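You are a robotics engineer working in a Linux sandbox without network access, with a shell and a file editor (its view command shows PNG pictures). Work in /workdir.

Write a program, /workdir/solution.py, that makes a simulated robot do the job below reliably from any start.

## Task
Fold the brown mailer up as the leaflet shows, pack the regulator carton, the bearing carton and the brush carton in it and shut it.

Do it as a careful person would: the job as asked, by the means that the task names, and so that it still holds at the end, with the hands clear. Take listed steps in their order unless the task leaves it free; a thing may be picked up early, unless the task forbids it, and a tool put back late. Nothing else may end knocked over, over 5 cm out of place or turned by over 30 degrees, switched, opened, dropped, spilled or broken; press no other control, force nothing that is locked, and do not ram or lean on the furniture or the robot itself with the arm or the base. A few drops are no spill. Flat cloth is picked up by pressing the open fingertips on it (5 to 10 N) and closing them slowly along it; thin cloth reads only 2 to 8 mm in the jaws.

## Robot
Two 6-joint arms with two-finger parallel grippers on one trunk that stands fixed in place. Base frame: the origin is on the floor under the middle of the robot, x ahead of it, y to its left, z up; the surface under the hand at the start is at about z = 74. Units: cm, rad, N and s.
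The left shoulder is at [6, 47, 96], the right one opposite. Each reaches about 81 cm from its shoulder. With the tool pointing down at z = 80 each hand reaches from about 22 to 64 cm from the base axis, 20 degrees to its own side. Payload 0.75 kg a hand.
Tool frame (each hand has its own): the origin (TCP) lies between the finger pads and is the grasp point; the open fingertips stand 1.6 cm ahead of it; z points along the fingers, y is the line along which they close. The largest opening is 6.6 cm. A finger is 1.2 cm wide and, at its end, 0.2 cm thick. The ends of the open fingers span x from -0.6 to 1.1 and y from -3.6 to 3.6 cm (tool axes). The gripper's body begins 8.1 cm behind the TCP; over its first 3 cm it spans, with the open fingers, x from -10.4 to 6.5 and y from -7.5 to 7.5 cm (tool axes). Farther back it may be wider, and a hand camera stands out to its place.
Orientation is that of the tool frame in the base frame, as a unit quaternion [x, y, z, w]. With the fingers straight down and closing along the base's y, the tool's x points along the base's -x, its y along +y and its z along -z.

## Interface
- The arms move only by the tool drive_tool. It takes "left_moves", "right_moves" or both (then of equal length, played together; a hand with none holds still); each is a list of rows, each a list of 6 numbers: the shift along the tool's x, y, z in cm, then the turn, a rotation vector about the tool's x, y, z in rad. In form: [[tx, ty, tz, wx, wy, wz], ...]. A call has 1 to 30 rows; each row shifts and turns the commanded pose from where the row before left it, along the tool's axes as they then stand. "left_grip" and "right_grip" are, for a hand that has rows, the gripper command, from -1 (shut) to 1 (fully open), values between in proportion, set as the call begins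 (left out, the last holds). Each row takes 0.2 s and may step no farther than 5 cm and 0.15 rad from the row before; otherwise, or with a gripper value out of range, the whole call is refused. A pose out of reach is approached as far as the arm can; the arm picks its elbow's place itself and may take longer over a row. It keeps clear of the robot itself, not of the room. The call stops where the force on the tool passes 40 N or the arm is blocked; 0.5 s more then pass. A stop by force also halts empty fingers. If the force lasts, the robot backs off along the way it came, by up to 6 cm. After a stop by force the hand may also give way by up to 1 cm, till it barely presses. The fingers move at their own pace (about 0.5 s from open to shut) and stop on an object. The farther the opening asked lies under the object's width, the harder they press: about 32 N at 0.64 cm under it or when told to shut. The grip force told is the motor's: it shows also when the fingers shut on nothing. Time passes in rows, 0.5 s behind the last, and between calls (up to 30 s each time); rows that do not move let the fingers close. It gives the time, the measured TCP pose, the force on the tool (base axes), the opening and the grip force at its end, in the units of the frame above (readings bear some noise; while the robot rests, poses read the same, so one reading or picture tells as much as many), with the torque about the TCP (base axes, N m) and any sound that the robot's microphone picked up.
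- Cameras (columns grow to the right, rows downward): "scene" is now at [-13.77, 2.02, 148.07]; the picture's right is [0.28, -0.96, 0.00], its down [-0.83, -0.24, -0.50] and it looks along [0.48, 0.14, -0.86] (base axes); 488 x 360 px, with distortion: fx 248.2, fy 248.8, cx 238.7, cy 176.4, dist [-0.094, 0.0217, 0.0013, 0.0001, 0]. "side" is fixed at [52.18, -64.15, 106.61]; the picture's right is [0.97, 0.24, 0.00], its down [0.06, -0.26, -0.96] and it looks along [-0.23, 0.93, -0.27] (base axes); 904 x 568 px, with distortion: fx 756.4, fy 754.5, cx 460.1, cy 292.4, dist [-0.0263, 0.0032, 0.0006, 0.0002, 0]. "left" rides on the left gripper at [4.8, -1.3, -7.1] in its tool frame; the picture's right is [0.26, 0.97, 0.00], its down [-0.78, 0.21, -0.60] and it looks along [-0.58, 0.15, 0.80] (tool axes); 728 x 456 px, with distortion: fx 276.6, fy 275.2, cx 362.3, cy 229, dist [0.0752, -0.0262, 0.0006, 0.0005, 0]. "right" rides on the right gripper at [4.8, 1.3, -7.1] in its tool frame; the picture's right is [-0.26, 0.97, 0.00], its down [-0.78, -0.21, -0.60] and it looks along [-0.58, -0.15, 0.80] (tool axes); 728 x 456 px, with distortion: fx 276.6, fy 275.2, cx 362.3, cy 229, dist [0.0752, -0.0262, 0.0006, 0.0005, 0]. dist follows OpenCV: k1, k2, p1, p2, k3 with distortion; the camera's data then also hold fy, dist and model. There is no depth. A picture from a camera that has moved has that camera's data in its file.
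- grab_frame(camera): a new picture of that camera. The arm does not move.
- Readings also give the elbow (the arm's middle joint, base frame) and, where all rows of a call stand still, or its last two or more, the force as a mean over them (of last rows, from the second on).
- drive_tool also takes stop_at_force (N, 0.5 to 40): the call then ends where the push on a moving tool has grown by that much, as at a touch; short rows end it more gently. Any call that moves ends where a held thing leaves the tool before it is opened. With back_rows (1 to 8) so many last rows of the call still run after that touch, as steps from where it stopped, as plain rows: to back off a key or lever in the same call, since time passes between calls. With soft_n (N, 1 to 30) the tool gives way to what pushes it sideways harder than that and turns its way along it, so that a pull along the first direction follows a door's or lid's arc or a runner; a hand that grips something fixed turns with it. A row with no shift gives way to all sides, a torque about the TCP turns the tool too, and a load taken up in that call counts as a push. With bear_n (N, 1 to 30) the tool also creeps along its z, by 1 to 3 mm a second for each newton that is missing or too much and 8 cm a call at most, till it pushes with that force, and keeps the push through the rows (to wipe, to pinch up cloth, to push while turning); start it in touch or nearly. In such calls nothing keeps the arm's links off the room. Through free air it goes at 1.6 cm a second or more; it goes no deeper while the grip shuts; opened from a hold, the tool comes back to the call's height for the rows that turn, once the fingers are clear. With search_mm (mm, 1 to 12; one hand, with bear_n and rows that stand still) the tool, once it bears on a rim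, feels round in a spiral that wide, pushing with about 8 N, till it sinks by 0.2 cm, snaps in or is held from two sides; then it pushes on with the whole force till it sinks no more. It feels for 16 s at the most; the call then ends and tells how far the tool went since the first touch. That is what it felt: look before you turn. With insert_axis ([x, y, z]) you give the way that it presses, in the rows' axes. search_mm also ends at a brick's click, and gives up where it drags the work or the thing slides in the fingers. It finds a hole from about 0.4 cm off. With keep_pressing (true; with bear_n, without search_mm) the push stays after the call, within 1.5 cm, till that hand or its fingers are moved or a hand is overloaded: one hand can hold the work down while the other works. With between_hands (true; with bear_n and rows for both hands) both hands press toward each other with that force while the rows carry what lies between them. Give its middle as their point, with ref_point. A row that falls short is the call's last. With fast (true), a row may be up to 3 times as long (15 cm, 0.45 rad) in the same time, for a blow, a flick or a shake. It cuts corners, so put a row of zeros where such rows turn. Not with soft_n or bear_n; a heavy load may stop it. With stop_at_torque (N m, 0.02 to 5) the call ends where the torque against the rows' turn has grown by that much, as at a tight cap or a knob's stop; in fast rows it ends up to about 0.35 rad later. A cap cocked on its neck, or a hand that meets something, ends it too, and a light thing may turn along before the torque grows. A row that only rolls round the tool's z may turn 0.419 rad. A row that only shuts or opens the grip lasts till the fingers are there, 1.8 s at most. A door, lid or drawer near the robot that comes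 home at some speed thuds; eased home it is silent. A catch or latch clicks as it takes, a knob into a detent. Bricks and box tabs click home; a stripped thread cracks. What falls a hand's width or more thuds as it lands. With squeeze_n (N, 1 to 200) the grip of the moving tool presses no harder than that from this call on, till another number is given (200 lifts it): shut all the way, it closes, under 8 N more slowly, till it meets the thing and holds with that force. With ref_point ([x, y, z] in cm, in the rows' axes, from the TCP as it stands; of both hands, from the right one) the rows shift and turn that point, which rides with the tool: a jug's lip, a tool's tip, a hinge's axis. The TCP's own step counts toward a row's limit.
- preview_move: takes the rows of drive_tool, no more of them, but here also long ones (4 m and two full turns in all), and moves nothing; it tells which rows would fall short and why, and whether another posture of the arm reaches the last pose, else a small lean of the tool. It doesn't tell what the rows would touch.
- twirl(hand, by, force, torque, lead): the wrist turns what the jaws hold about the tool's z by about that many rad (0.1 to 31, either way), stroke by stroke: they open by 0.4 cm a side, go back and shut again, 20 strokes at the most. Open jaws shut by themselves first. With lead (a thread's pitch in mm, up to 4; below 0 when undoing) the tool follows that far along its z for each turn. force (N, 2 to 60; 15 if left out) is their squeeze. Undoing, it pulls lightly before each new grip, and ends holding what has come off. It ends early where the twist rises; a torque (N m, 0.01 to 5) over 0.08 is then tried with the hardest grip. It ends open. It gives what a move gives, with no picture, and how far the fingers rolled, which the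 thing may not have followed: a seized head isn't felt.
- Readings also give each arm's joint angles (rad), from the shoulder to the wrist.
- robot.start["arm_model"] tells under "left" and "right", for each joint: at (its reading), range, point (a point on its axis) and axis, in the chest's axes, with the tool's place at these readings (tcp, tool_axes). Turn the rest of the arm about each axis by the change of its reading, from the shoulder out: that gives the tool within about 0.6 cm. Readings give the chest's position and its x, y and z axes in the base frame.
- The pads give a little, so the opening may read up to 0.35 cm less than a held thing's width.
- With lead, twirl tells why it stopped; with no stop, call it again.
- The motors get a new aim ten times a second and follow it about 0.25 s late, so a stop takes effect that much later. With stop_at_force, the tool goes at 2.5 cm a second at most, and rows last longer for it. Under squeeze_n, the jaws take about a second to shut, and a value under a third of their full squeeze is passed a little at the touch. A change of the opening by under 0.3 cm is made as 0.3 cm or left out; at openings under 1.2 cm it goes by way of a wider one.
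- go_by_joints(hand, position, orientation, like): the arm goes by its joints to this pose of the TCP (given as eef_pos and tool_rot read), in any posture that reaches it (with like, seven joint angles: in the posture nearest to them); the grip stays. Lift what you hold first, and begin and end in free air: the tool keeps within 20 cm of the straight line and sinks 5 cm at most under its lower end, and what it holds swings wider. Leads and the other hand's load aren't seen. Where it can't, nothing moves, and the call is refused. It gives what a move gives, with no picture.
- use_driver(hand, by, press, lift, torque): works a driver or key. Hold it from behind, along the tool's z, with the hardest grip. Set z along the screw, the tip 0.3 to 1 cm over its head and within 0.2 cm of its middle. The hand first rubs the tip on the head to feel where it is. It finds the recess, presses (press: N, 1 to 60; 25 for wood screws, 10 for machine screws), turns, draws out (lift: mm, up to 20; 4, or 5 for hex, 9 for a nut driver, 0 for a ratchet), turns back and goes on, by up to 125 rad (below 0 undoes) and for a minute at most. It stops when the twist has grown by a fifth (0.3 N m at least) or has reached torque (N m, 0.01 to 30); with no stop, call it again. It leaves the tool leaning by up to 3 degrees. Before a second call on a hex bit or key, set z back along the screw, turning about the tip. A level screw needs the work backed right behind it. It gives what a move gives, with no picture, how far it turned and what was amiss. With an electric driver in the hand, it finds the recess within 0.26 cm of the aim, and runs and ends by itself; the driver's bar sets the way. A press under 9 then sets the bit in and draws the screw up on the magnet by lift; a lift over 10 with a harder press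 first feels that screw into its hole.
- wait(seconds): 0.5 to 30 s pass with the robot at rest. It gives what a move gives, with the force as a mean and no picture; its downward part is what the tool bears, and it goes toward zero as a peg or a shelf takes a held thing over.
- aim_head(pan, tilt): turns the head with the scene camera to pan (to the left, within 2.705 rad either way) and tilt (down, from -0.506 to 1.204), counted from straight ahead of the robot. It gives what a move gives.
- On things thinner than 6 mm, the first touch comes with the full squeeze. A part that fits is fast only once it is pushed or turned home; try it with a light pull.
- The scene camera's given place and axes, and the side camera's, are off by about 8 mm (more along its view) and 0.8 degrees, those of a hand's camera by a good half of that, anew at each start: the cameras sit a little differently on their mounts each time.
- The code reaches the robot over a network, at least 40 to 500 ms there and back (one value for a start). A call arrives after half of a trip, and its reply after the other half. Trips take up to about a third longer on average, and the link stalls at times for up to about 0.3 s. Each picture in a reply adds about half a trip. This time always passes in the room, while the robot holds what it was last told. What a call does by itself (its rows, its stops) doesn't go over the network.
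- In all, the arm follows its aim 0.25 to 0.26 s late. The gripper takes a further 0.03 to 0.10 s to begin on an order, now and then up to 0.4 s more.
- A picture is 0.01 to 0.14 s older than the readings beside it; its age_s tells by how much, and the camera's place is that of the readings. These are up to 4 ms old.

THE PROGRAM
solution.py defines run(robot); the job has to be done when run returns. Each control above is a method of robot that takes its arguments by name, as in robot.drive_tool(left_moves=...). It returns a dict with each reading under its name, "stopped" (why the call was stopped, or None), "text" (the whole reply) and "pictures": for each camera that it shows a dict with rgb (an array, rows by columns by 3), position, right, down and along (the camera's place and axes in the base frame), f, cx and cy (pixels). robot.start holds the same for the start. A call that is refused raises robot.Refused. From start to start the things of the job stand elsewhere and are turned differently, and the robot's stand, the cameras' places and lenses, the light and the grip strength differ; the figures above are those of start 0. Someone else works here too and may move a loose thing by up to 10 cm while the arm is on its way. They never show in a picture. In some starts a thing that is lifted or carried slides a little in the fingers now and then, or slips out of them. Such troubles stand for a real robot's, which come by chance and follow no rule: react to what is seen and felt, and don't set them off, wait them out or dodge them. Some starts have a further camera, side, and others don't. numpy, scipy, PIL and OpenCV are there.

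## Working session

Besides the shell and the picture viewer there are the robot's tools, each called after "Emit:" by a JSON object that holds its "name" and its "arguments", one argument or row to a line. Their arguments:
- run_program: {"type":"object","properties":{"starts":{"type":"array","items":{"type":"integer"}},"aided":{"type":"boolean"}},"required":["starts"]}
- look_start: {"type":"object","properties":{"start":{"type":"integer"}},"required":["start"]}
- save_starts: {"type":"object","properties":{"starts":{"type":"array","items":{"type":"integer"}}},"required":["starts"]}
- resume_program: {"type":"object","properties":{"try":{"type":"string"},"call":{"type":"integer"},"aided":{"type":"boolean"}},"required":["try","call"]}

Start 0 reads:
time: 0.0
left_eef_pos: [35.16, 27.81, 106.01]
left_tool_rot: [0.001, 1.0, 0.003, -0.005]
left_contact_force: [-0.8, 0.0, -1.0]
left_moment: [-0.03, 0.01, -0.05]
left_grip_width: 6.61
left_finger_force: 0.1
left_joint angles: [0.581, -0.026, 0.0, 1.602, 0.002, 1.58, 0.579]
left_elbow: [10.3, 44.19, 126.1]
right_eef_pos: [34.15, -8.68, 102.24]
right_tool_rot: [-0.002, 1.0, -0.007, -0.005]
right_contact_force: [0.8, 0.1, -0.3]
right_moment: [0.0, 0.0, 0.05]
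right_grip_width: 6.61
right_finger_force: 0.0
right_joint angles: [0.937, 0.429, 0.0, 1.093, 0.0, 1.635, 0.934]
right_elbow: [16.6, -32.59, 120.79]
chest position: [0.02, 0.01, 96.02]
chest axes: [[1.0, 0.0, 0.0], [0.0, 1.0, 0.0], [0.0, 0.0, 1.0]]
head pan, tilt: [0.284, 1.044]
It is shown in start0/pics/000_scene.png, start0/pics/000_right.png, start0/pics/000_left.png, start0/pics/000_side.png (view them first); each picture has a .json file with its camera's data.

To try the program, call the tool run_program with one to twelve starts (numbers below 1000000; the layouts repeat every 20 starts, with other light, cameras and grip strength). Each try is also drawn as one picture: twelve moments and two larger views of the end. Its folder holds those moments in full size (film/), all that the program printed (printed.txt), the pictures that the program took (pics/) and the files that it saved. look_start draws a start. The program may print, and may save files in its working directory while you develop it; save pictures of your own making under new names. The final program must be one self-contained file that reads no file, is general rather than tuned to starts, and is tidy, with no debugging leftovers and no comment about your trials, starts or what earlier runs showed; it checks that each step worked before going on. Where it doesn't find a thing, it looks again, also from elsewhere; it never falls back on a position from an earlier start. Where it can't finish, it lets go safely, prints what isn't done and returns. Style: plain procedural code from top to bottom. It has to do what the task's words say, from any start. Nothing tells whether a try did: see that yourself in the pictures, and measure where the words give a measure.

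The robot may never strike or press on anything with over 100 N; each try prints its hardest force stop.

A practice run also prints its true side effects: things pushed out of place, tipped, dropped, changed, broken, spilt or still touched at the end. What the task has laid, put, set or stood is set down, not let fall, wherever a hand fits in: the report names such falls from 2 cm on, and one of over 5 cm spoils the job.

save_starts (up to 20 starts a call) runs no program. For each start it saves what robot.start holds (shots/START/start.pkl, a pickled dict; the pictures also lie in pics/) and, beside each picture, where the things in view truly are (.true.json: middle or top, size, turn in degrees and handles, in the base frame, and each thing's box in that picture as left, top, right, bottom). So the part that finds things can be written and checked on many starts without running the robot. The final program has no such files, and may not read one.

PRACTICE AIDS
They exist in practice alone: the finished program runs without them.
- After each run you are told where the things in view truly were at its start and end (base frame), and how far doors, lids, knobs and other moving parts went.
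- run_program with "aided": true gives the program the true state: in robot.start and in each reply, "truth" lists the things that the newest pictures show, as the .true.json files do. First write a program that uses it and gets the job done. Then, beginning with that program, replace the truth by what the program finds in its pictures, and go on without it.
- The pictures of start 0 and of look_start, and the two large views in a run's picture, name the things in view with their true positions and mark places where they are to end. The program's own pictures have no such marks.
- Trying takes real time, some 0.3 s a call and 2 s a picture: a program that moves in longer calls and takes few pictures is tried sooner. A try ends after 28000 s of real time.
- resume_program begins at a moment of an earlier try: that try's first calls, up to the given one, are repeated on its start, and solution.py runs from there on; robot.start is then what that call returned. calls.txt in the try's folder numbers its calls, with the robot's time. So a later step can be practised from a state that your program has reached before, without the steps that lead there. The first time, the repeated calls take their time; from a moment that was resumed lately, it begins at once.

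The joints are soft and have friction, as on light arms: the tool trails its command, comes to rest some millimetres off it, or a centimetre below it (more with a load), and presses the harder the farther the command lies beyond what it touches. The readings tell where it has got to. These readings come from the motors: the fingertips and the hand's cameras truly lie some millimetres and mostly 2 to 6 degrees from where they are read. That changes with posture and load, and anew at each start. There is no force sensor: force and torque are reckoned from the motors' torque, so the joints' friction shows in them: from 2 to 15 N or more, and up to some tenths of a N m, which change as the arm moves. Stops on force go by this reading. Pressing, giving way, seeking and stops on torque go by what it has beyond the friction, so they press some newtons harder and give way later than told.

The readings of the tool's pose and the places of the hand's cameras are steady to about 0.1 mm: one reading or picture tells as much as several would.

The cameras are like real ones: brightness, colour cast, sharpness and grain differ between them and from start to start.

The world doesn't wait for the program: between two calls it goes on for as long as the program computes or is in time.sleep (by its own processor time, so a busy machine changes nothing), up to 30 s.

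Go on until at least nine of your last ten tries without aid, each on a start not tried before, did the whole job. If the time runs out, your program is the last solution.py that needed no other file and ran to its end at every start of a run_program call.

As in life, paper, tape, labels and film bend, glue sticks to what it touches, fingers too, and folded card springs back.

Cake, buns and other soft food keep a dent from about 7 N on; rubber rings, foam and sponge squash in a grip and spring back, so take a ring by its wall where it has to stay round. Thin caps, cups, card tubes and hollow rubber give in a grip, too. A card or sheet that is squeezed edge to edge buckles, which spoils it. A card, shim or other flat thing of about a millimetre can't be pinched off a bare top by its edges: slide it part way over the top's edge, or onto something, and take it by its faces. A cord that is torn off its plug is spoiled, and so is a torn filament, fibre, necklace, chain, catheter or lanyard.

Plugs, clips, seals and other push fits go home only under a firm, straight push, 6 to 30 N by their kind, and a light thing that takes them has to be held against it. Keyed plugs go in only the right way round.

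```bash
cd /workdir; ls -laR . | head -60; nproc; free -g; python3 -c "import numpy, scipy, cv2, PIL; print(numpy.__version__, scipy.__version__, cv2.__version__, PIL.__version__)"; python3 --version
```

```text
.:
total 16
drwxr-xr-x  4 agent agent 4096 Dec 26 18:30 .
drwxr-xr-x 22 root  root  4096 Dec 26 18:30 ..
drwxr-xr-x  2 agent agent 4096 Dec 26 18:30 pics
drwxr-xr-x  3 agent agent 4096 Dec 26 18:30 start0

./pics:
total 8
drwxr-xr-x 2 agent agent 4096 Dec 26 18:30 .
drwxr-xr-x 4 agent agent 4096 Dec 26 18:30 ..

./start0:
total 12
drwxr-xr-x 3 agent agent 4096 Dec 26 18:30 .
drwxr-xr-x 4 agent agent 4096 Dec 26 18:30 ..
drwxr-xr-x 2 agent agent 4096 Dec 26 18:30 pics

./start0/pics:
total 1812
drwxr-xr-x 2 agent agent   4096 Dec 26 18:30 .
drwxr-xr-x 3 agent agent   4096 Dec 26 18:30 ..
-rw-r--r-- 1 agent agent    272 Jan  1  1970 000_left.json
-rw-r--r-- 1 agent agent 402693 Jan  1  1970 000_left.png
-rw-r--r-- 1 agent agent    276 Jan  1  1970 000_right.json
-rw-r--r-- 1 agent agent 497634 Jan  1  1970 000_right.png
-rw-r--r-- 1 agent agent    272 Jan  1  1970 000_scene.json
-rw-r--r-- 1 agent agent 290552 Jan  1  1970 000_scene.png
-rw-r--r-- 1 agent agent    271 Jan  1  1970 000_side.json
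-rw-r--r-- 1 agent agent 630812 Jan  1  1970 000_side.png
2
               total        used        free      shared  buff/cache   available
Mem:               3           0           3           0           0           3
Swap:              0           0           0
2.3.5 1.16.1 4.12.0 12.3.0
Python 3.13.15
```

View /workdir/start0/pics/000_scene.png

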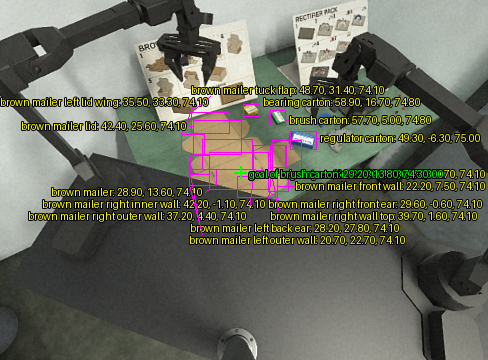

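View /workdir/start0/pics/000_right.png

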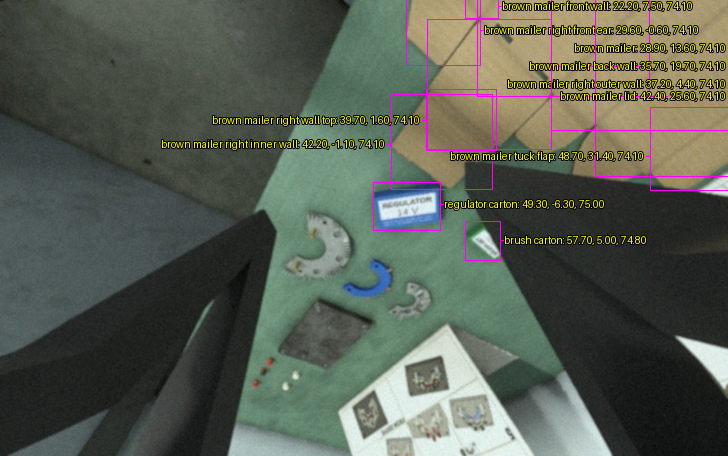

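View /workdir/start0/pics/000_left.png

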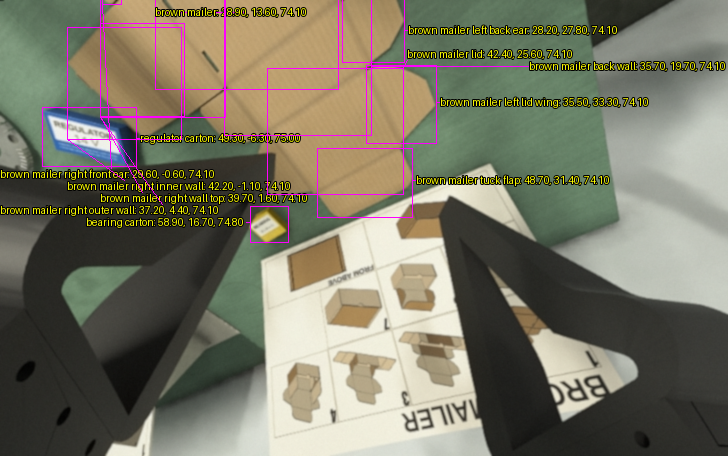

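View /workdir/start0/pics/000_side.png

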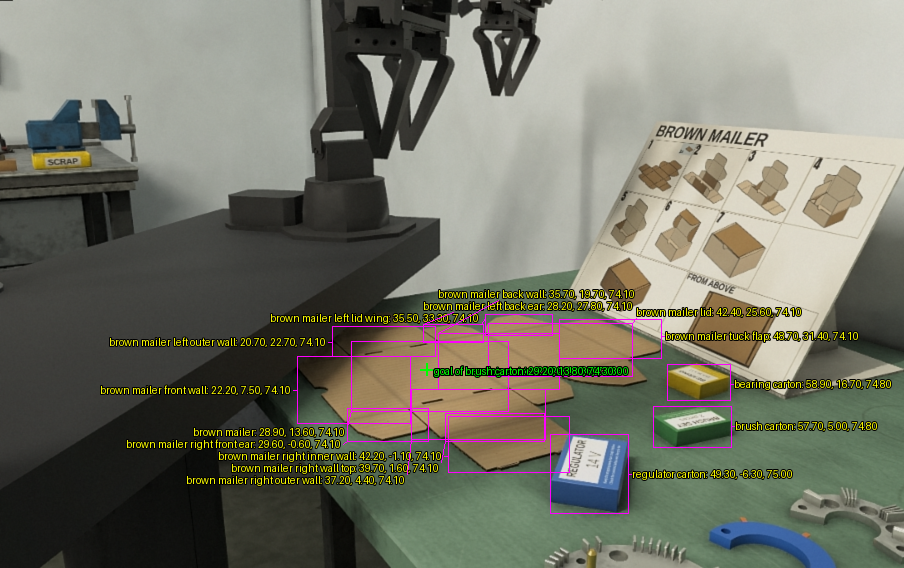

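Emit:
{"name": "save_starts", "arguments": {
  "starts": [0,1,2,3,4,5,6,7,8,9,10,11,12,13,14,15,16,17,18,19]
}}

```text
shots/0: start.pkl, pics/000_scene.true.json, pics/000_right.true.json, pics/000_left.true.json, pics/000_side.true.json
shots/1: start.pkl, pics/000_scene.true.json, pics/000_right.true.json, pics/000_left.true.json, pics/000_side.true.json
shots/2: start.pkl, pics/000_scene.true.json, pics/000_right.true.json, pics/000_left.true.json, pics/000_side.true.json
shots/3: start.pkl, pics/000_scene.true.json, pics/000_right.true.json, pics/000_left.true.json, pics/000_side.true.json
shots/4: start.pkl, pics/000_scene.true.json, pics/000_right.true.json, pics/000_left.true.json, pics/000_side.true.json
shots/5: start.pkl, pics/000_scene.true.json, pics/000_right.true.json, pics/000_left.true.json, pics/000_side.true.json
shots/6: start.pkl, pics/000_scene.true.json, pics/000_right.true.json, pics/000_left.true.json, pics/000_side.true.json
shots/7: start.pkl, pics/000_scene.true.json, pics/000_right.true.json, pics/000_left.true.json, pics/000_side.true.json
shots/8: start.pkl, pics/000_scene.true.json, pics/000_right.true.json, pics/000_left.true.json, pics/000_side.true.json
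shots/9: start.pkl, pics/000_scene.true.json, pics/000_right.true.json, pics/000_left.true.json, pics/000_side.true.json
shots/10: start.pkl, pics/000_scene.true.json, pics/000_right.true.json, pics/000_left.true.json, pics/000_side.true.json
shots/11: start.pkl, pics/000_scene.true.json, pics/000_right.true.json, pics/000_left.true.json, pics/000_side.true.json
shots/12: start.pkl, pics/000_scene.true.json, pics/000_right.true.json, pics/000_left.true.json, pics/000_side.true.json
shots/13: start.pkl, pics/000_scene.true.json, pics/000_right.true.json, pics/000_left.true.json, pics/000_side.true.json
shots/14: start.pkl, pics/000_scene.true.json, pics/000_right.true.json, pics/000_left.true.json, pics/000_side.true.json
shots/15: start.pkl, pics/000_scene.true.json, pics/000_right.true.json, pics/000_left.true.json, pics/000_side.true.json
shots/16: start.pkl, pics/000_scene.true.json, pics/000_right.true.json, pics/000_left.true.json, pics/000_side.true.json
shots/17: start.pkl, pics/000_scene.true.json, pics/000_right.true.json, pics/000_left.true.json, pics/000_side.true.json
shots/18: start.pkl, pics/000_scene.true.json, pics/000_right.true.json, pics/000_left.true.json, pics/000_side.true.json
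shots/19: start.pkl, pics/000_scene.true.json, pics/000_right.true.json, pics/000_left.true.json, pics/000_side.true.json
```

```bash
cd /workdir; cat start0/pics/*.json; ls -R shots | head -40
```

```text
{"position": [30.38, 26.51, 113.1], "right": [-0.2546, 0.967, 0.0085], "down": [0.7833, 0.2011, 0.5882], "along": [0.5671, 0.1564, -0.8086], "f": 276.6, "cx": 362.3, "cy": 229.0, "fy": 275.2, "dist": [0.0752, -0.0262, 0.0006, 0.0005, 0], "model": "radial", "age_s": 0.131}{"position": [29.43, -7.35, 109.41], "right": [0.2534, 0.9672, -0.0167], "down": [0.7827, -0.1949, 0.5912], "along": [0.5685, -0.1629, -0.8064], "f": 276.6, "cx": 362.3, "cy": 229.0, "fy": 275.2, "dist": [0.0752, -0.0262, 0.0006, 0.0005, 0], "model": "radial", "age_s": 0.141}{"position": [-13.77, 2.02, 148.07], "right": [0.2809, -0.9597, 0.0], "down": [-0.8294, -0.2428, -0.5032], "along": [0.4829, 0.1414, -0.8642], "f": 248.2, "cx": 238.7, "cy": 176.4, "fy": 248.8, "dist": [-0.094, 0.0217, 0.0013, 0.0001, 0], "model": "radial", "age_s": 0.12}{"position": [52.18, -64.15, 106.61], "right": [0.9713, 0.238, 0.0], "down": [0.0648, -0.2643, -0.9623], "along": [-0.229, 0.9346, -0.2721], "f": 756.4, "cx": 460.1, "cy": 292.4, "fy": 754.5, "dist": [-0.0263, 0.0032, 0.0006, 0.0002, 0], "model": "radial", "age_s": 0.13}shots:
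0
1
10
11
12
13
14
15
16
17
18
19
2
3
4
5
6
7
8
9

shots/0:
pics
start.pkl

shots/0/pics:
000_left.json
000_left.png
000_left.true.json
000_right.json
000_right.png
000_right.true.json
000_scene.json
000_scene.png
000_scene.true.json
000_side.json
000_side.png
000_side.true.json
```

```bash
cd /workdir; for c in scene side left; do echo == $c; python3 -c "
import json
d=json.load(open('shots/0/pics/000_$c.true.json'))
print(type(d))
for t in (d if isinstance(d,list) else d.items()): print(t)
"; done; python3 -c "
import pickle
d=pickle.load(open('shots/0/start.pkl','rb'))
for k,v in d.items():
    if k=='pictures':
        for c,p in v.items(): print(c,{a:(b if a!='rgb' else b.shape) for a,b in p.items()})
    else: print(k,':',v)
"
```

```text
== scene
<class 'dict'>
('time_s', 0.0)
('things', [{'name': 'brown mailer', 'centre': [28.9, 13.6, 74.1], 'size': [17.6, 11.3, 0.3], 'yaw': -48.0, 'tilt': 0, 'foot_top_z': [74.0, 74.3], 'box': [209, 152, 268, 189]}, {'name': 'regulator carton', 'centre': [49.3, -6.3, 75.0], 'size': [8.5, 5.2, 2.0], 'yaw': 87.0, 'tilt': 0, 'foot_top_z': [74.0, 76.0], 'box': [290, 131, 316, 149]}, {'name': 'brown mailer inside', 'top': [29.2, 13.8, 74.3], 'size': [13.2, 8.6], 'yaw': -48.0}, {'name': 'bearing carton', 'centre': [58.9, 16.7, 74.8], 'size': [4.6, 4.6, 1.7], 'yaw': 136.0, 'tilt': 0, 'foot_top_z': [74.0, 75.7], 'box': [243, 104, 259, 116]}, {'name': 'brush carton', 'centre': [57.7, 5.0, 74.8], 'size': [6.2, 3.6, 1.6], 'yaw': -144.0, 'tilt': 0, 'foot_top_z': [74.0, 75.6], 'box': [270, 110, 285, 125]}, {'name': 'brown mailer right front ear', 'centre': [29.6, -0.6, 74.1], 'handles': [[31.2, -1.8, 74.1]], 'moves': 'turns', 'axis': [-0.74, -0.67, 0.0], 'pivot': [27.8, 1.1, 74.1], 'now': -0.0, 'shut_open': [90.0, 0.0], 'box': [268, 172, 288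, 191]}, {'name': 'brown mailer right inner wall', 'centre': [42.2, -1.1, 74.1], 'handles': [[43.9, -3.1, 74.1]], 'moves': 'turns', 'axis': [-0.74, -0.67, 0.0], 'pivot': [39.9, 1.4, 74.1], 'now': 0.0, 'shut_open': [90.0, 0.0], 'box': [272, 140, 301, 167]}, {'name': 'brown mailer right wall top', 'centre': [39.7, 1.6, 74.1], 'moves': 'turns', 'axis': [-0.74, -0.67, 0.0], 'pivot': [39.5, 1.9, 74.1], 'now': 0.0, 'shut_open': [90.0, 0.0], 'box': [270, 145, 286, 167]}, {'name': 'brown mailer right outer wall', 'centre': [37.2, 4.4, 74.1], 'moves': 'turns', 'axis': [-0.74, -0.67, 0.0], 'pivot': [34.8, 7.0, 74.1], 'now': -0.0, 'shut_open': [90.0, 0.0], 'box': [253, 145, 285, 175]}, {'name': 'brown mailer left lid wing', 'centre': [35.5, 33.3, 74.1], 'handles': [[34.5, 36.0, 74.1]], 'moves': 'turns', 'axis': [0.74, 0.67, 0.0], 'pivot': [37.1, 31.3, 74.1], 'now': 0.0, 'shut_open': [90.0, 0.0], 'box': [181, 134, 204, 155]}, {'name': 'brown mailer left back ear', 'centre': [28.2, 27.8, 74.1], 'handles': [[26.7, 28.9, 74.1]], 'moves': 'turns', 'axis': [0.74, 0.67, 0.0], 'pivot': [30.1, 26.0, 74.1], 'now': 0.0, 'shut_open': [90.0, 0.0], 'box': [190, 155, 209, 174]}, {'name': 'brown mailer lid', 'centre': [42.4, 25.6, 74.1], 'moves': 'turns', 'axis': [0.67, -0.74, 0.0], 'pivot': [38.3, 22.0, 74.1], 'now': -0.0, 'shut_open': [90.0, 0.0], 'box': [193, 120, 241, 154]}, {'name': 'brown mailer back wall', 'centre': [35.7, 19.7, 74.1], 'moves': 'turns', 'axis': [0.67, -0.74, 0.0], 'pivot': [33.1, 17.4, 74.1], 'now': -0.0, 'shut_open': [90.0, 0.0], 'box': [202, 139, 252, 169]}, {'name': 'brown mailer front wall', 'centre': [22.2, 7.5, 74.1], 'moves': 'turns', 'axis': [-0.67, 0.74, 0.0], 'pivot': [24.7, 9.8, 74.1], 'now': 0.0, 'shut_open': [90.0, 0.0], 'box': [237, 176, 277, 197]}, {'name': 'brown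 mailer tuck flap', 'centre': [48.7, 31.4, 74.1], 'handles': [[50.4, 32.9, 74.1]], 'moves': 'turns', 'axis': [0.67, -0.74, 0.0], 'pivot': [46.4, 29.3, 74.1], 'now': -0.0, 'shut_open': [90.0, 0.0], 'box': [191, 112, 229, 133]}, {'name': 'brown mailer left outer wall', 'centre': [20.7, 22.7, 74.1], 'moves': 'turns', 'axis': [0.74, 0.67, 0.0], 'pivot': [23.0, 20.1, 74.1], 'now': -0.0, 'shut_open': [90.0, 0.0], 'box': [189, 169, 216, 185]}])
== side
<class 'dict'>
('time_s', 0.0)
('things', [{'name': 'brown mailer', 'centre': [28.9, 13.6, 74.1], 'size': [17.6, 11.3, 0.3], 'yaw': -48.0, 'tilt': 0, 'foot_top_z': [74.0, 74.3], 'box': [351, 341, 508, 411]}, {'name': 'regulator carton', 'centre': [49.3, -6.3, 75.0], 'size': [8.5, 5.2, 2.0], 'yaw': 87.0, 'tilt': 0, 'foot_top_z': [74.0, 76.0], 'box': [550, 434, 628, 513]}, {'name': 'brown mailer inside', 'top': [29.2, 13.8, 74.3], 'size': [13.2, 8.6], 'yaw': -48.0}, {'name': 'bearing carton', 'centre': [58.9, 16.7, 74.8], 'size': [4.6, 4.6, 1.7], 'yaw': 136.0, 'tilt': 0, 'foot_top_z': [74.0, 75.7], 'box': [667, 364, 730, 400]}, {'name': 'brush carton', 'centre': [57.7, 5.0, 74.8], 'size': [6.2, 3.6, 1.6], 'yaw': -144.0, 'tilt': 0, 'foot_top_z': [74.0, 75.6], 'box': [653, 406, 731, 447]}, {'name': 'brown mailer right front ear', 'centre': [29.6, -0.6, 74.1], 'handles': [[31.2, -1.8, 74.1]], 'moves': 'turns', 'axis': [-0.74, -0.67, 0.0], 'pivot': [27.8, 1.1, 74.1], 'now': -0.0, 'shut_open': [90.0, 0.0], 'box': [347, 408, 428, 441]}, {'name': 'brown mailer right inner wall', 'centre': [42.2, -1.1, 74.1], 'handles': [[43.9, -3.1, 74.1]], 'moves': 'turns', 'axis': [-0.74, -0.67, 0.0], 'pivot': [39.9, 1.4, 74.1], 'now': 0.0, 'shut_open': [90.0, 0.0], 'box': [448, 416, 569, 472]}, {'name': 'brown mailer right wall top', 'centre': [39.7, 1.6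, 74.1], 'moves': 'turns', 'axis': [-0.74, -0.67, 0.0], 'pivot': [39.5, 1.9, 74.1], 'now': 0.0, 'shut_open': [90.0, 0.0], 'box': [445, 413, 544, 441]}, {'name': 'brown mailer right outer wall', 'centre': [37.2, 4.4, 74.1], 'moves': 'turns', 'axis': [-0.74, -0.67, 0.0], 'pivot': [34.8, 7.0, 74.1], 'now': -0.0, 'shut_open': [90.0, 0.0], 'box': [411, 389, 545, 439]}, {'name': 'brown mailer left lid wing', 'centre': [35.5, 33.3, 74.1], 'handles': [[34.5, 36.0, 74.1]], 'moves': 'turns', 'axis': [0.74, 0.67, 0.0], 'pivot': [37.1, 31.3, 74.1], 'now': 0.0, 'shut_open': [90.0, 0.0], 'box': [485, 314, 552, 335]}, {'name': 'brown mailer left back ear', 'centre': [28.2, 27.8, 74.1], 'handles': [[26.7, 28.9, 74.1]], 'moves': 'turns', 'axis': [0.74, 0.67, 0.0], 'pivot': [30.1, 26.0, 74.1], 'now': 0.0, 'shut_open': [90.0, 0.0], 'box': [423, 324, 483, 342]}, {'name': 'brown mailer lid', 'centre': [42.4, 25.6, 74.1], 'moves': 'turns', 'axis': [0.67, -0.74, 0.0], 'pivot': [38.3, 22.0, 74.1], 'now': -0.0, 'shut_open': [90.0, 0.0], 'box': [488, 323, 632, 376]}, {'name': 'brown mailer back wall', 'centre': [35.7, 19.7, 74.1], 'moves': 'turns', 'axis': [0.67, -0.74, 0.0], 'pivot': [33.1, 17.4, 74.1], 'now': -0.0, 'shut_open': [90.0, 0.0], 'box': [438, 333, 559, 389]}, {'name': 'brown mailer front wall', 'centre': [22.2, 7.5, 74.1], 'moves': 'turns', 'axis': [-0.67, 0.74, 0.0], 'pivot': [24.7, 9.8, 74.1], 'now': 0.0, 'shut_open': [90.0, 0.0], 'box': [297, 356, 410, 423]}, {'name': 'brown mailer tuck flap', 'centre': [48.7, 31.4, 74.1], 'handles': [[50.4, 32.9, 74.1]], 'moves': 'turns', 'axis': [0.67, -0.74, 0.0], 'pivot': [46.4, 29.3, 74.1], 'now': -0.0, 'shut_open': [90.0, 0.0], 'box': [559, 319, 661, 358]}, {'name': 'brown mailer left outer wall', 'centre': [20.7, 22.7, 74.1], 'moves': 'turns',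 'axis': [0.74, 0.67, 0.0], 'pivot': [23.0, 20.1, 74.1], 'now': -0.0, 'shut_open': [90.0, 0.0], 'box': [332, 326, 435, 356]}])
== left
<class 'dict'>
('time_s', 0.0)
('things', [{'name': 'brown mailer', 'centre': [28.9, 13.6, 74.1], 'size': [17.6, 11.3, 0.3], 'yaw': -48.0, 'tilt': 0, 'foot_top_z': [74.0, 74.3], 'box': [155, -3, 338, 89]}, {'name': 'regulator carton', 'centre': [49.3, -6.3, 75.0], 'size': [8.5, 5.2, 2.0], 'yaw': 87.0, 'tilt': 0, 'foot_top_z': [74.0, 76.0], 'box': [42, 107, 136, 166]}, {'name': 'brown mailer inside', 'top': [29.2, 13.8, 74.3], 'size': [13.2, 8.6], 'yaw': -48.0}, {'name': 'bearing carton', 'centre': [58.9, 16.7, 74.8], 'size': [4.6, 4.6, 1.7], 'yaw': 136.0, 'tilt': 0, 'foot_top_z': [74.0, 75.7], 'box': [250, 206, 288, 242]}, {'name': 'brush carton', 'centre': [57.7, 5.0, 74.8], 'size': [6.2, 3.6, 1.6], 'yaw': -144.0, 'tilt': 0, 'foot_top_z': [74.0, 75.6]}, {'name': 'brown mailer right front ear', 'centre': [29.6, -0.6, 74.1], 'handles': [[31.2, -1.8, 74.1]], 'moves': 'turns', 'axis': [-0.74, -0.67, 0.0], 'pivot': [27.8, 1.1, 74.1], 'now': -0.0, 'shut_open': [90.0, 0.0], 'box': [102, -4, 121, 4]}, {'name': 'brown mailer right inner wall', 'centre': [42.2, -1.1, 74.1], 'handles': [[43.9, -3.1, 74.1]], 'moves': 'turns', 'axis': [-0.74, -0.67, 0.0], 'pivot': [39.9, 1.4, 74.1], 'now': 0.0, 'shut_open': [90.0, 0.0], 'box': [67, 27, 181, 139]}, {'name': 'brown mailer right wall top', 'centre': [39.7, 1.6, 74.1], 'moves': 'turns', 'axis': [-0.74, -0.67, 0.0], 'pivot': [39.5, 1.9, 74.1], 'now': 0.0, 'shut_open': [90.0, 0.0], 'box': [100, 23, 184, 116]}, {'name': 'brown mailer right outer wall', 'centre': [37.2, 4.4, 74.1], 'moves': 'turns', 'axis': [-0.74, -0.67, 0.0], 'pivot': [34.8, 7.0, 74.1], 'now': -0.0, 'shut_open': [90.0, 0.0], 'box': [100, -4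, 225, 117]}, {'name': 'brown mailer left lid wing', 'centre': [35.5, 33.3, 74.1], 'handles': [[34.5, 36.0, 74.1]], 'moves': 'turns', 'axis': [0.74, 0.67, 0.0], 'pivot': [37.1, 31.3, 74.1], 'now': 0.0, 'shut_open': [90.0, 0.0], 'box': [366, 65, 436, 143]}, {'name': 'brown mailer left back ear', 'centre': [28.2, 27.8, 74.1], 'handles': [[26.7, 28.9, 74.1]], 'moves': 'turns', 'axis': [0.74, 0.67, 0.0], 'pivot': [30.1, 26.0, 74.1], 'now': 0.0, 'shut_open': [90.0, 0.0], 'box': [342, -1, 404, 62]}, {'name': 'brown mailer lid', 'centre': [42.4, 25.6, 74.1], 'moves': 'turns', 'axis': [0.67, -0.74, 0.0], 'pivot': [38.3, 22.0, 74.1], 'now': -0.0, 'shut_open': [90.0, 0.0], 'box': [267, 68, 403, 194]}, {'name': 'brown mailer back wall', 'centre': [35.7, 19.7, 74.1], 'moves': 'turns', 'axis': [0.67, -0.74, 0.0], 'pivot': [33.1, 17.4, 74.1], 'now': -0.0, 'shut_open': [90.0, 0.0], 'box': [224, -2, 371, 135]}, {'name': 'brown mailer front wall', 'centre': [22.2, 7.5, 74.1], 'moves': 'turns', 'axis': [-0.67, 0.74, 0.0], 'pivot': [24.7, 9.8, 74.1], 'now': 0.0, 'shut_open': [90.0, 0.0]}, {'name': 'brown mailer tuck flap', 'centre': [48.7, 31.4, 74.1], 'handles': [[50.4, 32.9, 74.1]], 'moves': 'turns', 'axis': [0.67, -0.74, 0.0], 'pivot': [46.4, 29.3, 74.1], 'now': -0.0, 'shut_open': [90.0, 0.0], 'box': [317, 148, 412, 217]}, {'name': 'brown mailer left outer wall', 'centre': [20.7, 22.7, 74.1], 'moves': 'turns', 'axis': [0.74, 0.67, 0.0], 'pivot': [23.0, 20.1, 74.1], 'now': -0.0, 'shut_open': [90.0, 0.0]}])
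stopped : None
text : time: 0.0
left_eef_pos: [35.16, 27.81, 106.01]
left_tool_rot: [0.001, 1.0, 0.003, -0.005]
left_contact_force: [-0.8, 0.0, -1.0]
left_moment: [-0.03, 0.01, -0.05]
left_grip_width: 6.61
left_finger_force: 0.1
left_joint angles: [0.581, -0.026, 0.0, 1.602, 0.002, 1.58, 0.579]
left_elbow: [10.3, 44.19, 126.1]
right_eef_pos: [34.15, -8.68, 102.24]
right_tool_rot: [-0.002, 1.0, -0.007, -0.005]
right_contact_force: [0.8, 0.1, -0.3]
right_moment: [0.0, 0.0, 0.05]
right_grip_width: 6.61
right_finger_force: 0.0
right_joint angles: [0.937, 0.429, 0.0, 1.093, 0.0, 1.635, 0.934]
right_elbow: [16.6, -32.59, 120.79]
chest position: [0.02, 0.01, 96.02]
chest axes: [[1.0, 0.0, 0.0], [0.0, 1.0, 0.0], [0.0, 0.0, 1.0]]
head pan, tilt: [0.284, 1.044]
time : 0.0
left_eef_pos : [35.16, 27.81, 106.01]
left_tool_rot : [0.001, 1.0, 0.003, -0.005]
left_contact_force : [-0.8, 0.0, -1.0]
left_moment : [-0.03, 0.01, -0.05]
left_grip_width : 6.61
left_finger_force : 0.1
left_joint angles : [0.581, -0.026, 0.0, 1.602, 0.002, 1.58, 0.579]
left_elbow : [10.3, 44.19, 126.1]
right_eef_pos : [34.15, -8.68, 102.24]
right_tool_rot : [-0.002, 1.0, -0.007, -0.005]
right_contact_force : [0.8, 0.1, -0.3]
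right_moment : [0.0, 0.0, 0.05]
right_grip_width : 6.61
right_finger_force : 0.0
right_joint angles : [0.937, 0.429, 0.0, 1.093, 0.0, 1.635, 0.934]
right_elbow : [16.6, -32.59, 120.79]
chest position : [0.02, 0.01, 96.02]
chest axes : [[1.0, 0.0, 0.0], [0.0, 1.0, 0.0], [0.0, 0.0, 1.0]]
head pan, tilt : [0.284, 1.044]
scene {'position': array([-13.77,   2.02, 148.07]), 'right': array([ 0.2809, -0.9597,  0.    ]), 'down': array([-0.8294, -0.2428, -0.5032]), 'along': array([ 0.4829,  0.1414, -0.8642]), 'f': 248.2, 'cx': 238.7, 'cy': 176.4, 'fy': 248.8, 'dist': array([-0.094 ,  0.0217,  0.0013,  0.0001,  0.    ]), 'model': 'radial', 'age_s': 0.12, 'rgb': (360, 488, 3)}
right {'position': array([ 29.43,  -7.35, 109.41]), 'right': array([ 0.2534,  0.9672, -0.0167]), 'down': array([ 0.7827, -0.1949,  0.5912]), 'along': array([ 0.5685, -0.1629, -0.8064]), 'f': 276.6, 'cx': 362.3, 'cy': 229.0, 'fy': 275.2, 'dist': array([ 0.0752, -0.0262,  0.0006,  0.0005,  0.    ]), 'model': 'radial', 'age_s': 0.141, 'rgb': (456, 728, 3)}
left {'position': array([ 30.38,  26.51, 113.1 ]), 'right': array([-0.2546,  0.967 ,  0.0085]), 'down': array([0.7833, 0.2011, 0.5882]), 'along': array([ 0.5671,  0.1564, -0.8086]), 'f': 276.6, 'cx': 362.3, 'cy': 229.0, 'fy': 275.2, 'dist': array([ 0.0752, -0.0262,  0.0006,  0.0005,  0.    ]), 'model': 'radial', 'age_s': 0.131, 'rgb': (456, 728, 3)}
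side {'position': array([ 52.18, -64.15, 106.61]), 'right': array([0.9713, 0.238 , 0.    ]), 'down': array([ 0.0648, -0.2643, -0.9623]), 'along': array([-0.229 ,  0.9346, -0.2721]), 'f': 756.4, 'cx': 460.1, 'cy': 292.4, 'fy': 754.5, 'dist': array([-0.0263,  0.0032,  0.0006,  0.0002,  0.    ]), 'model': 'radial', 'age_s': 0.13, 'rgb': (568, 904, 3)}
arm_model : {'left': {'at': [0.58119, -0.02635, 0.0, 1.60274, 0.0014, 1.57882, 0.5791], 'range': [[-3.05433, 3.05433], [-1.81514, 1.22173], [0.0, 0.0], [0.03491, 3.10669], [-3.05433, 3.05433], [-1.8326, 2.19911], [-3.05433, 3.05433]], 'point': [[6.0, 47.0, -4.8], [6.0, 47.0, 0.0], [6.0, 47.0, 0.0], [10.32, 44.17, 30.15], [27.03, 33.18, 30.03], [35.39, 27.69, 29.98], [35.26, 27.76, 19.51]], 'axis': [[0.0, 0.0, -1.0], [0.5491, 0.8358, 0.0], [0.0, 0.0, 0.0], [0.5491, 0.8358, 0.0], [-0.8358, 0.5491, 0.0056], [0.5491, 0.8358, -0.0013], [0.0121, -0.0063, 0.9999]], 'slides': [False, False, False, False, False, False, False], 'tcp': [35.15, 27.82, 10.01], 'tool_axes': [[-0.9999, 0.0014, 0.0113], [0.0014, 1.0, 0.0063], [-0.0113, 0.0063, -0.9999]]}, 'right': {'at': [0.93724, 0.43005, 0.0, 1.09345, 0.00052, 1.6352, 0.9334], 'range': [[-3.05433, 3.05433], [-1.81514, 1.22173], [0.0, 0.0], [0.03491, 3.10669], [-3.05433, 3.05433], [-1.8326, 2.19911], [-3.05433, 3.05433]], 'point': [[6.0, -47.0, -4.81], [6.0, -47.0, 0.0], [6.0, -47.0, 0.0], [16.61, -32.56, 24.79], [28.44, -16.46, 25.73], [34.35, -8.41, 26.21], [34.24, -8.55, 15.74]], 'axis': [[0.0, 0.0, 1.0], [-0.8059, 0.592, 0.0], [0.0, 0.0, 0.0], [-0.8059, 0.592, 0.0], [0.5914, 0.805, 0.0474], [-0.8059, 0.592, 0.0004], [-0.0105, -0.0135, -0.9999]], 'slides': [False, False, False, False, False, False, False], 'tcp': [34.15, -8.68, 6.24], 'tool_axes': [[-0.9999, -0.0029, 0.0097], [-0.003, 0.9999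, -0.0135], [-0.0097, -0.0135, -0.9999]]}}
```

View /workdir/shots/0/pics/000_side.png

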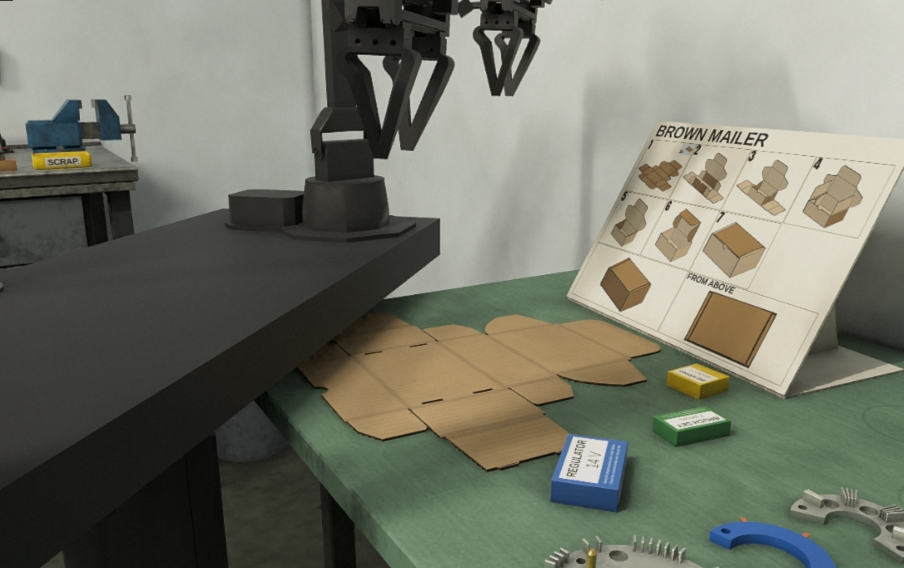

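```bash
cd /workdir; mkdir -p tmp; cat > tools_mont.py <<'E'
import sys, cv2, numpy as np
def mont(files, cols, out, scale=1.0, labels=None):
    ims=[cv2.imread(f) if isinstance(f,str) else f for f in files]
    ims=[cv2.resize(i,None,fx=scale,fy=scale,interpolation=cv2.INTER_AREA if scale<1 else cv2.INTER_CUBIC) for i in ims]
    h=max(i.shape[0] for i in ims); w=max(i.shape[1] for i in ims)
    rows=(len(ims)+cols-1)//cols
    M=np.zeros((rows*h,cols*w,3),np.uint8)
    for k,i in enumerate(ims):
        r,c=divmod(k,cols); M[r*h:r*h+i.shape[0],c*w:c*w+i.shape[1]]=i
        if labels: cv2.putText(M,str(labels[k]),(c*w+4,r*h+18),cv2.FONT_HERSHEY_SIMPLEX,0.6,(0,255,255),2)
    cv2.imwrite(out,M)
E
python3 -c "
from tools_mont import *
mont([f'shots/{i}/pics/000_scene.png' for i in range(12)],4,'tmp/a.png',labels=list(range(12)))
mont([f'shots/{i}/pics/000_scene.png' for i in range(12,20)],4,'tmp/b.png',labels=list(range(12,20)))
im=cv2.imread('shots/0/pics/000_side.png')[110:400,560:904]
cv2.imwrite('tmp/c.png',cv2.resize(im,None,fx=4,fy=4,interpolation=cv2.INTER_CUBIC))
"
python3 - <<'E'
import json,glob,pickle
for s in range(20):
    T={}
    for f in glob.glob(f'shots/{s}/pics/*.true.json'):
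        for t in json.load(open(f))['things']: T[t['name']]=t
    d=pickle.load(open(f'shots/{s}/start.pkl','rb'))
    m=T['brown mailer']
    print(s,'mailer',m['centre'],m['size'],m['yaw'],'|',[(n[:3],T[n]['centre'],T[n]['size'],T[n]['yaw']) for n in T if 'carton' in n], list(d['pictures']))
E
```

```text
0 mailer [28.9, 13.6, 74.1] [17.6, 11.3, 0.3] -48.0 | [('reg', [49.3, -6.3, 75.0], [8.5, 5.2, 2.0], 87.0), ('bea', [58.9, 16.7, 74.8], [4.6, 4.6, 1.7], 136.0), ('bru', [57.7, 5.0, 74.8], [6.2, 3.6, 1.6], -144.0)] ['scene', 'right', 'left', 'side']
1 mailer [26.4, 20.6, 74.1] [17.6, 11.3, 0.3] -35.0 | [('reg', [51.1, 1.4, 75.0], [8.5, 5.2, 2.0], -86.0), ('bea', [33.4, -9.2, 74.8], [4.6, 4.6, 1.7], -171.0), ('bru', [57.8, 17.3, 74.8], [6.2, 3.6, 1.6], -51.0)] ['scene', 'right', 'left', 'side']
2 mailer [38.8, 20.9, 74.1] [17.6, 11.3, 0.3] -12.0 | [('reg', [47.6, -6.7, 75.0], [8.5, 5.2, 2.0], 156.0), ('bea', [64.0, 9.5, 74.8], [4.6, 4.6, 1.7], 22.0), ('bru', [56.7, 1.9, 74.8], [6.2, 3.6, 1.6], -107.0)] ['scene', 'right', 'left', 'side']
3 mailer [32.4, 7.3, 74.1] [17.6, 11.3, 0.3] -48.0 | [('reg', [37.9, -12.2, 75.0], [8.5, 5.2, 2.0], 140.0), ('bea', [55.8, -2.6, 74.8], [4.6, 4.6, 1.7], -137.0), ('bru', [64.7, 9.8, 74.8], [6.2, 3.6, 1.6], -62.0)] ['scene', 'right', 'left', 'side']
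4 mailer [34.0, 11.1, 74.1] [17.6, 11.3, 0.3] -37.0 | [('reg', [57.8, -4.1, 75.0], [8.5, 5.2, 2.0], 32.0), ('bea', [66.3, 16.4, 74.8], [4.6, 4.6, 1.7], 69.0), ('bru', [62.5, 7.0, 74.8], [6.2, 3.6, 1.6], 99.0)] ['scene', 'right', 'left', 'side']
5 mailer [26.2, 22.2, 74.1] [17.6, 11.3, 0.3] -41.0 | [('reg', [42.6, -5.6, 75.0], [8.5, 5.2, 2.0], 65.0), ('bea', [51.6, 10.5, 74.8], [4.6, 4.6, 1.7], 58.0), ('bru', [59.7, 5.3, 74.8], [6.2, 3.6, 1.6], 2.0)] ['scene', 'right', 'left', 'side']
6 mailer [28.7, 21.4, 74.1] [17.6, 11.3, 0.3] -6.0 | [('reg', [42.4, -8.0, 75.0], [8.5, 5.2, 2.0], -32.0), ('bea', [47.5, -0.1, 74.8], [4.6, 4.6, 1.7], 67.0), ('bru', [53.7, 6.3, 74.8], [6.2, 3.6, 1.6], -97.0)] ['scene', 'right', 'left', 'side']
7 mailer [36.2, 25.0, 74.1] [17.6, 11.3, 0.3] -10.0 | [('reg', [49.5, -8.2, 75.0], [8.5, 5.2, 2.0], -120.0), ('bea', [51.2, 5.7, 74.8], [4.6, 4.6, 1.7], 133.0), ('bru', [61.4, 5.6, 74.8], [6.2, 3.6, 1.6], -12.0)] ['scene', 'right', 'left', 'side']
8 mailer [30.1, 12.0, 74.1] [17.6, 11.3, 0.3] -27.0 | [('reg', [43.0, -17.7, 75.0], [8.5, 5.2, 2.0], 162.0), ('bea', [53.7, 15.2, 74.8], [4.6, 4.6, 1.7], -130.0), ('bru', [62.2, 5.5, 74.8], [6.2, 3.6, 1.6], -119.0)] ['scene', 'right', 'left', 'side']
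9 mailer [28.5, -2.8, 74.1] [17.6, 11.3, 0.3] -62.0 | [('reg', [33.6, -33.3, 75.0], [8.5, 5.2, 2.0], -137.0), ('bea', [44.4, -33.5, 74.8], [4.6, 4.6, 1.7], -116.0), ('bru', [52.9, -19.5, 74.8], [6.2, 3.6, 1.6], -96.0)] ['scene', 'right', 'left', 'side']
10 mailer [35.5, 1.3, 74.1] [17.6, 11.3, 0.3] -93.0 | [('reg', [36.8, -30.8, 75.0], [8.5, 5.2, 2.0], 1.0), ('bea', [62.8, -21.8, 74.8], [4.6, 4.6, 1.7], 87.0), ('bru', [48.1, -28.0, 74.8], [6.2, 3.6, 1.6], 67.0)] ['scene', 'right', 'left', 'side']
11 mailer [30.3, 10.2, 74.1] [17.6, 11.3, 0.3] -29.0 | [('reg', [43.8, -11.4, 75.0], [8.5, 5.2, 2.0], 117.0), ('bea', [57.2, -2.3, 74.8], [4.6, 4.6, 1.7], 34.0), ('bru', [55.5, 11.1, 74.8], [6.2, 3.6, 1.6], -56.0)] ['scene', 'right', 'left', 'side']
12 mailer [30.2, 13.9, 74.1] [17.6, 11.3, 0.3] -21.0 | [('reg', [49.3, -6.3, 75.0], [8.5, 5.2, 2.0], -71.0), ('bea', [35.0, -4.6, 74.8], [4.6, 4.6, 1.7], 22.0), ('bru', [64.0, 12.6, 74.8], [6.2, 3.6, 1.6], 7.0)] ['scene', 'right', 'left', 'side']
13 mailer [34.0, 4.8, 74.1] [17.6, 11.3, 0.3] -72.0 | [('reg', [30.6, -29.8, 75.0], [8.5, 5.2, 2.0], 89.0), ('bea', [46.7, -29.9, 74.8], [4.6, 4.6, 1.7], -8.0), ('bru', [51.0, -14.5, 74.8], [6.2, 3.6, 1.6], -154.0)] ['scene', 'right', 'left', 'side']
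14 mailer [29.9, 6.6, 74.1] [17.6, 11.3, 0.3] -29.0 | [('reg', [43.9, -19.8, 75.0], [8.5, 5.2, 2.0], 152.0), ('bea', [59.4, 9.5, 74.8], [4.6, 4.6, 1.7], 98.0), ('bru', [61.0, -8.4, 74.8], [6.2, 3.6, 1.6], -44.0)] ['scene', 'right', 'left', 'side']
15 mailer [31.1, 2.8, 74.1] [17.6, 11.3, 0.3] -92.0 | [('reg', [24.9, -29.9, 75.0], [8.5, 5.2, 2.0], 90.0), ('bea', [40.4, -29.4, 74.8], [4.6, 4.6, 1.7], -38.0), ('bru', [50.4, -17.2, 74.8], [6.2, 3.6, 1.6], 179.0)] ['scene', 'right', 'left', 'side']
16 mailer [28.6, 14.0, 74.1] [17.6, 11.3, 0.3] -39.0 | [('reg', [41.3, -14.3, 75.0], [8.5, 5.2, 2.0], 127.0), ('bea', [55.4, 17.5, 74.8], [4.6, 4.6, 1.7], 67.0), ('bru', [59.9, -2.5, 74.8], [6.2, 3.6, 1.6], 12.0)] ['scene', 'right', 'left', 'side']
17 mailer [27.7, 19.4, 74.1] [17.6, 11.3, 0.3] -67.0 | [('reg', [49.1, -7.1, 75.0], [8.5, 5.2, 2.0], 27.0), ('bea', [65.1, 17.7, 74.8], [4.6, 4.6, 1.7], -55.0), ('bru', [50.8, 7.5, 74.8], [6.2, 3.6, 1.6], -35.0)] ['scene', 'right', 'left', 'side']
18 mailer [27.2, 19.8, 74.1] [17.6, 11.3, 0.3] -73.0 | [('reg', [44.6, -12.5, 75.0], [8.5, 5.2, 2.0], 12.0), ('bea', [50.0, 5.7, 74.8], [4.6, 4.6, 1.7], -58.0), ('bru', [57.9, 14.6, 74.8], [6.2, 3.6, 1.6], 150.0)] ['scene', 'right', 'left', 'side']
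19 mailer [33.3, 5.9, 74.1] [17.6, 11.3, 0.3] -35.0 | [('reg', [65.9, -15.4, 75.0], [8.5, 5.2, 2.0], -49.0), ('bea', [50.4, -21.6, 74.8], [4.6, 4.6, 1.7], 83.0), ('bru', [57.6, -10.2, 74.8], [6.2, 3.6, 1.6], -60.0)] ['scene', 'right', 'left', 'side']
```

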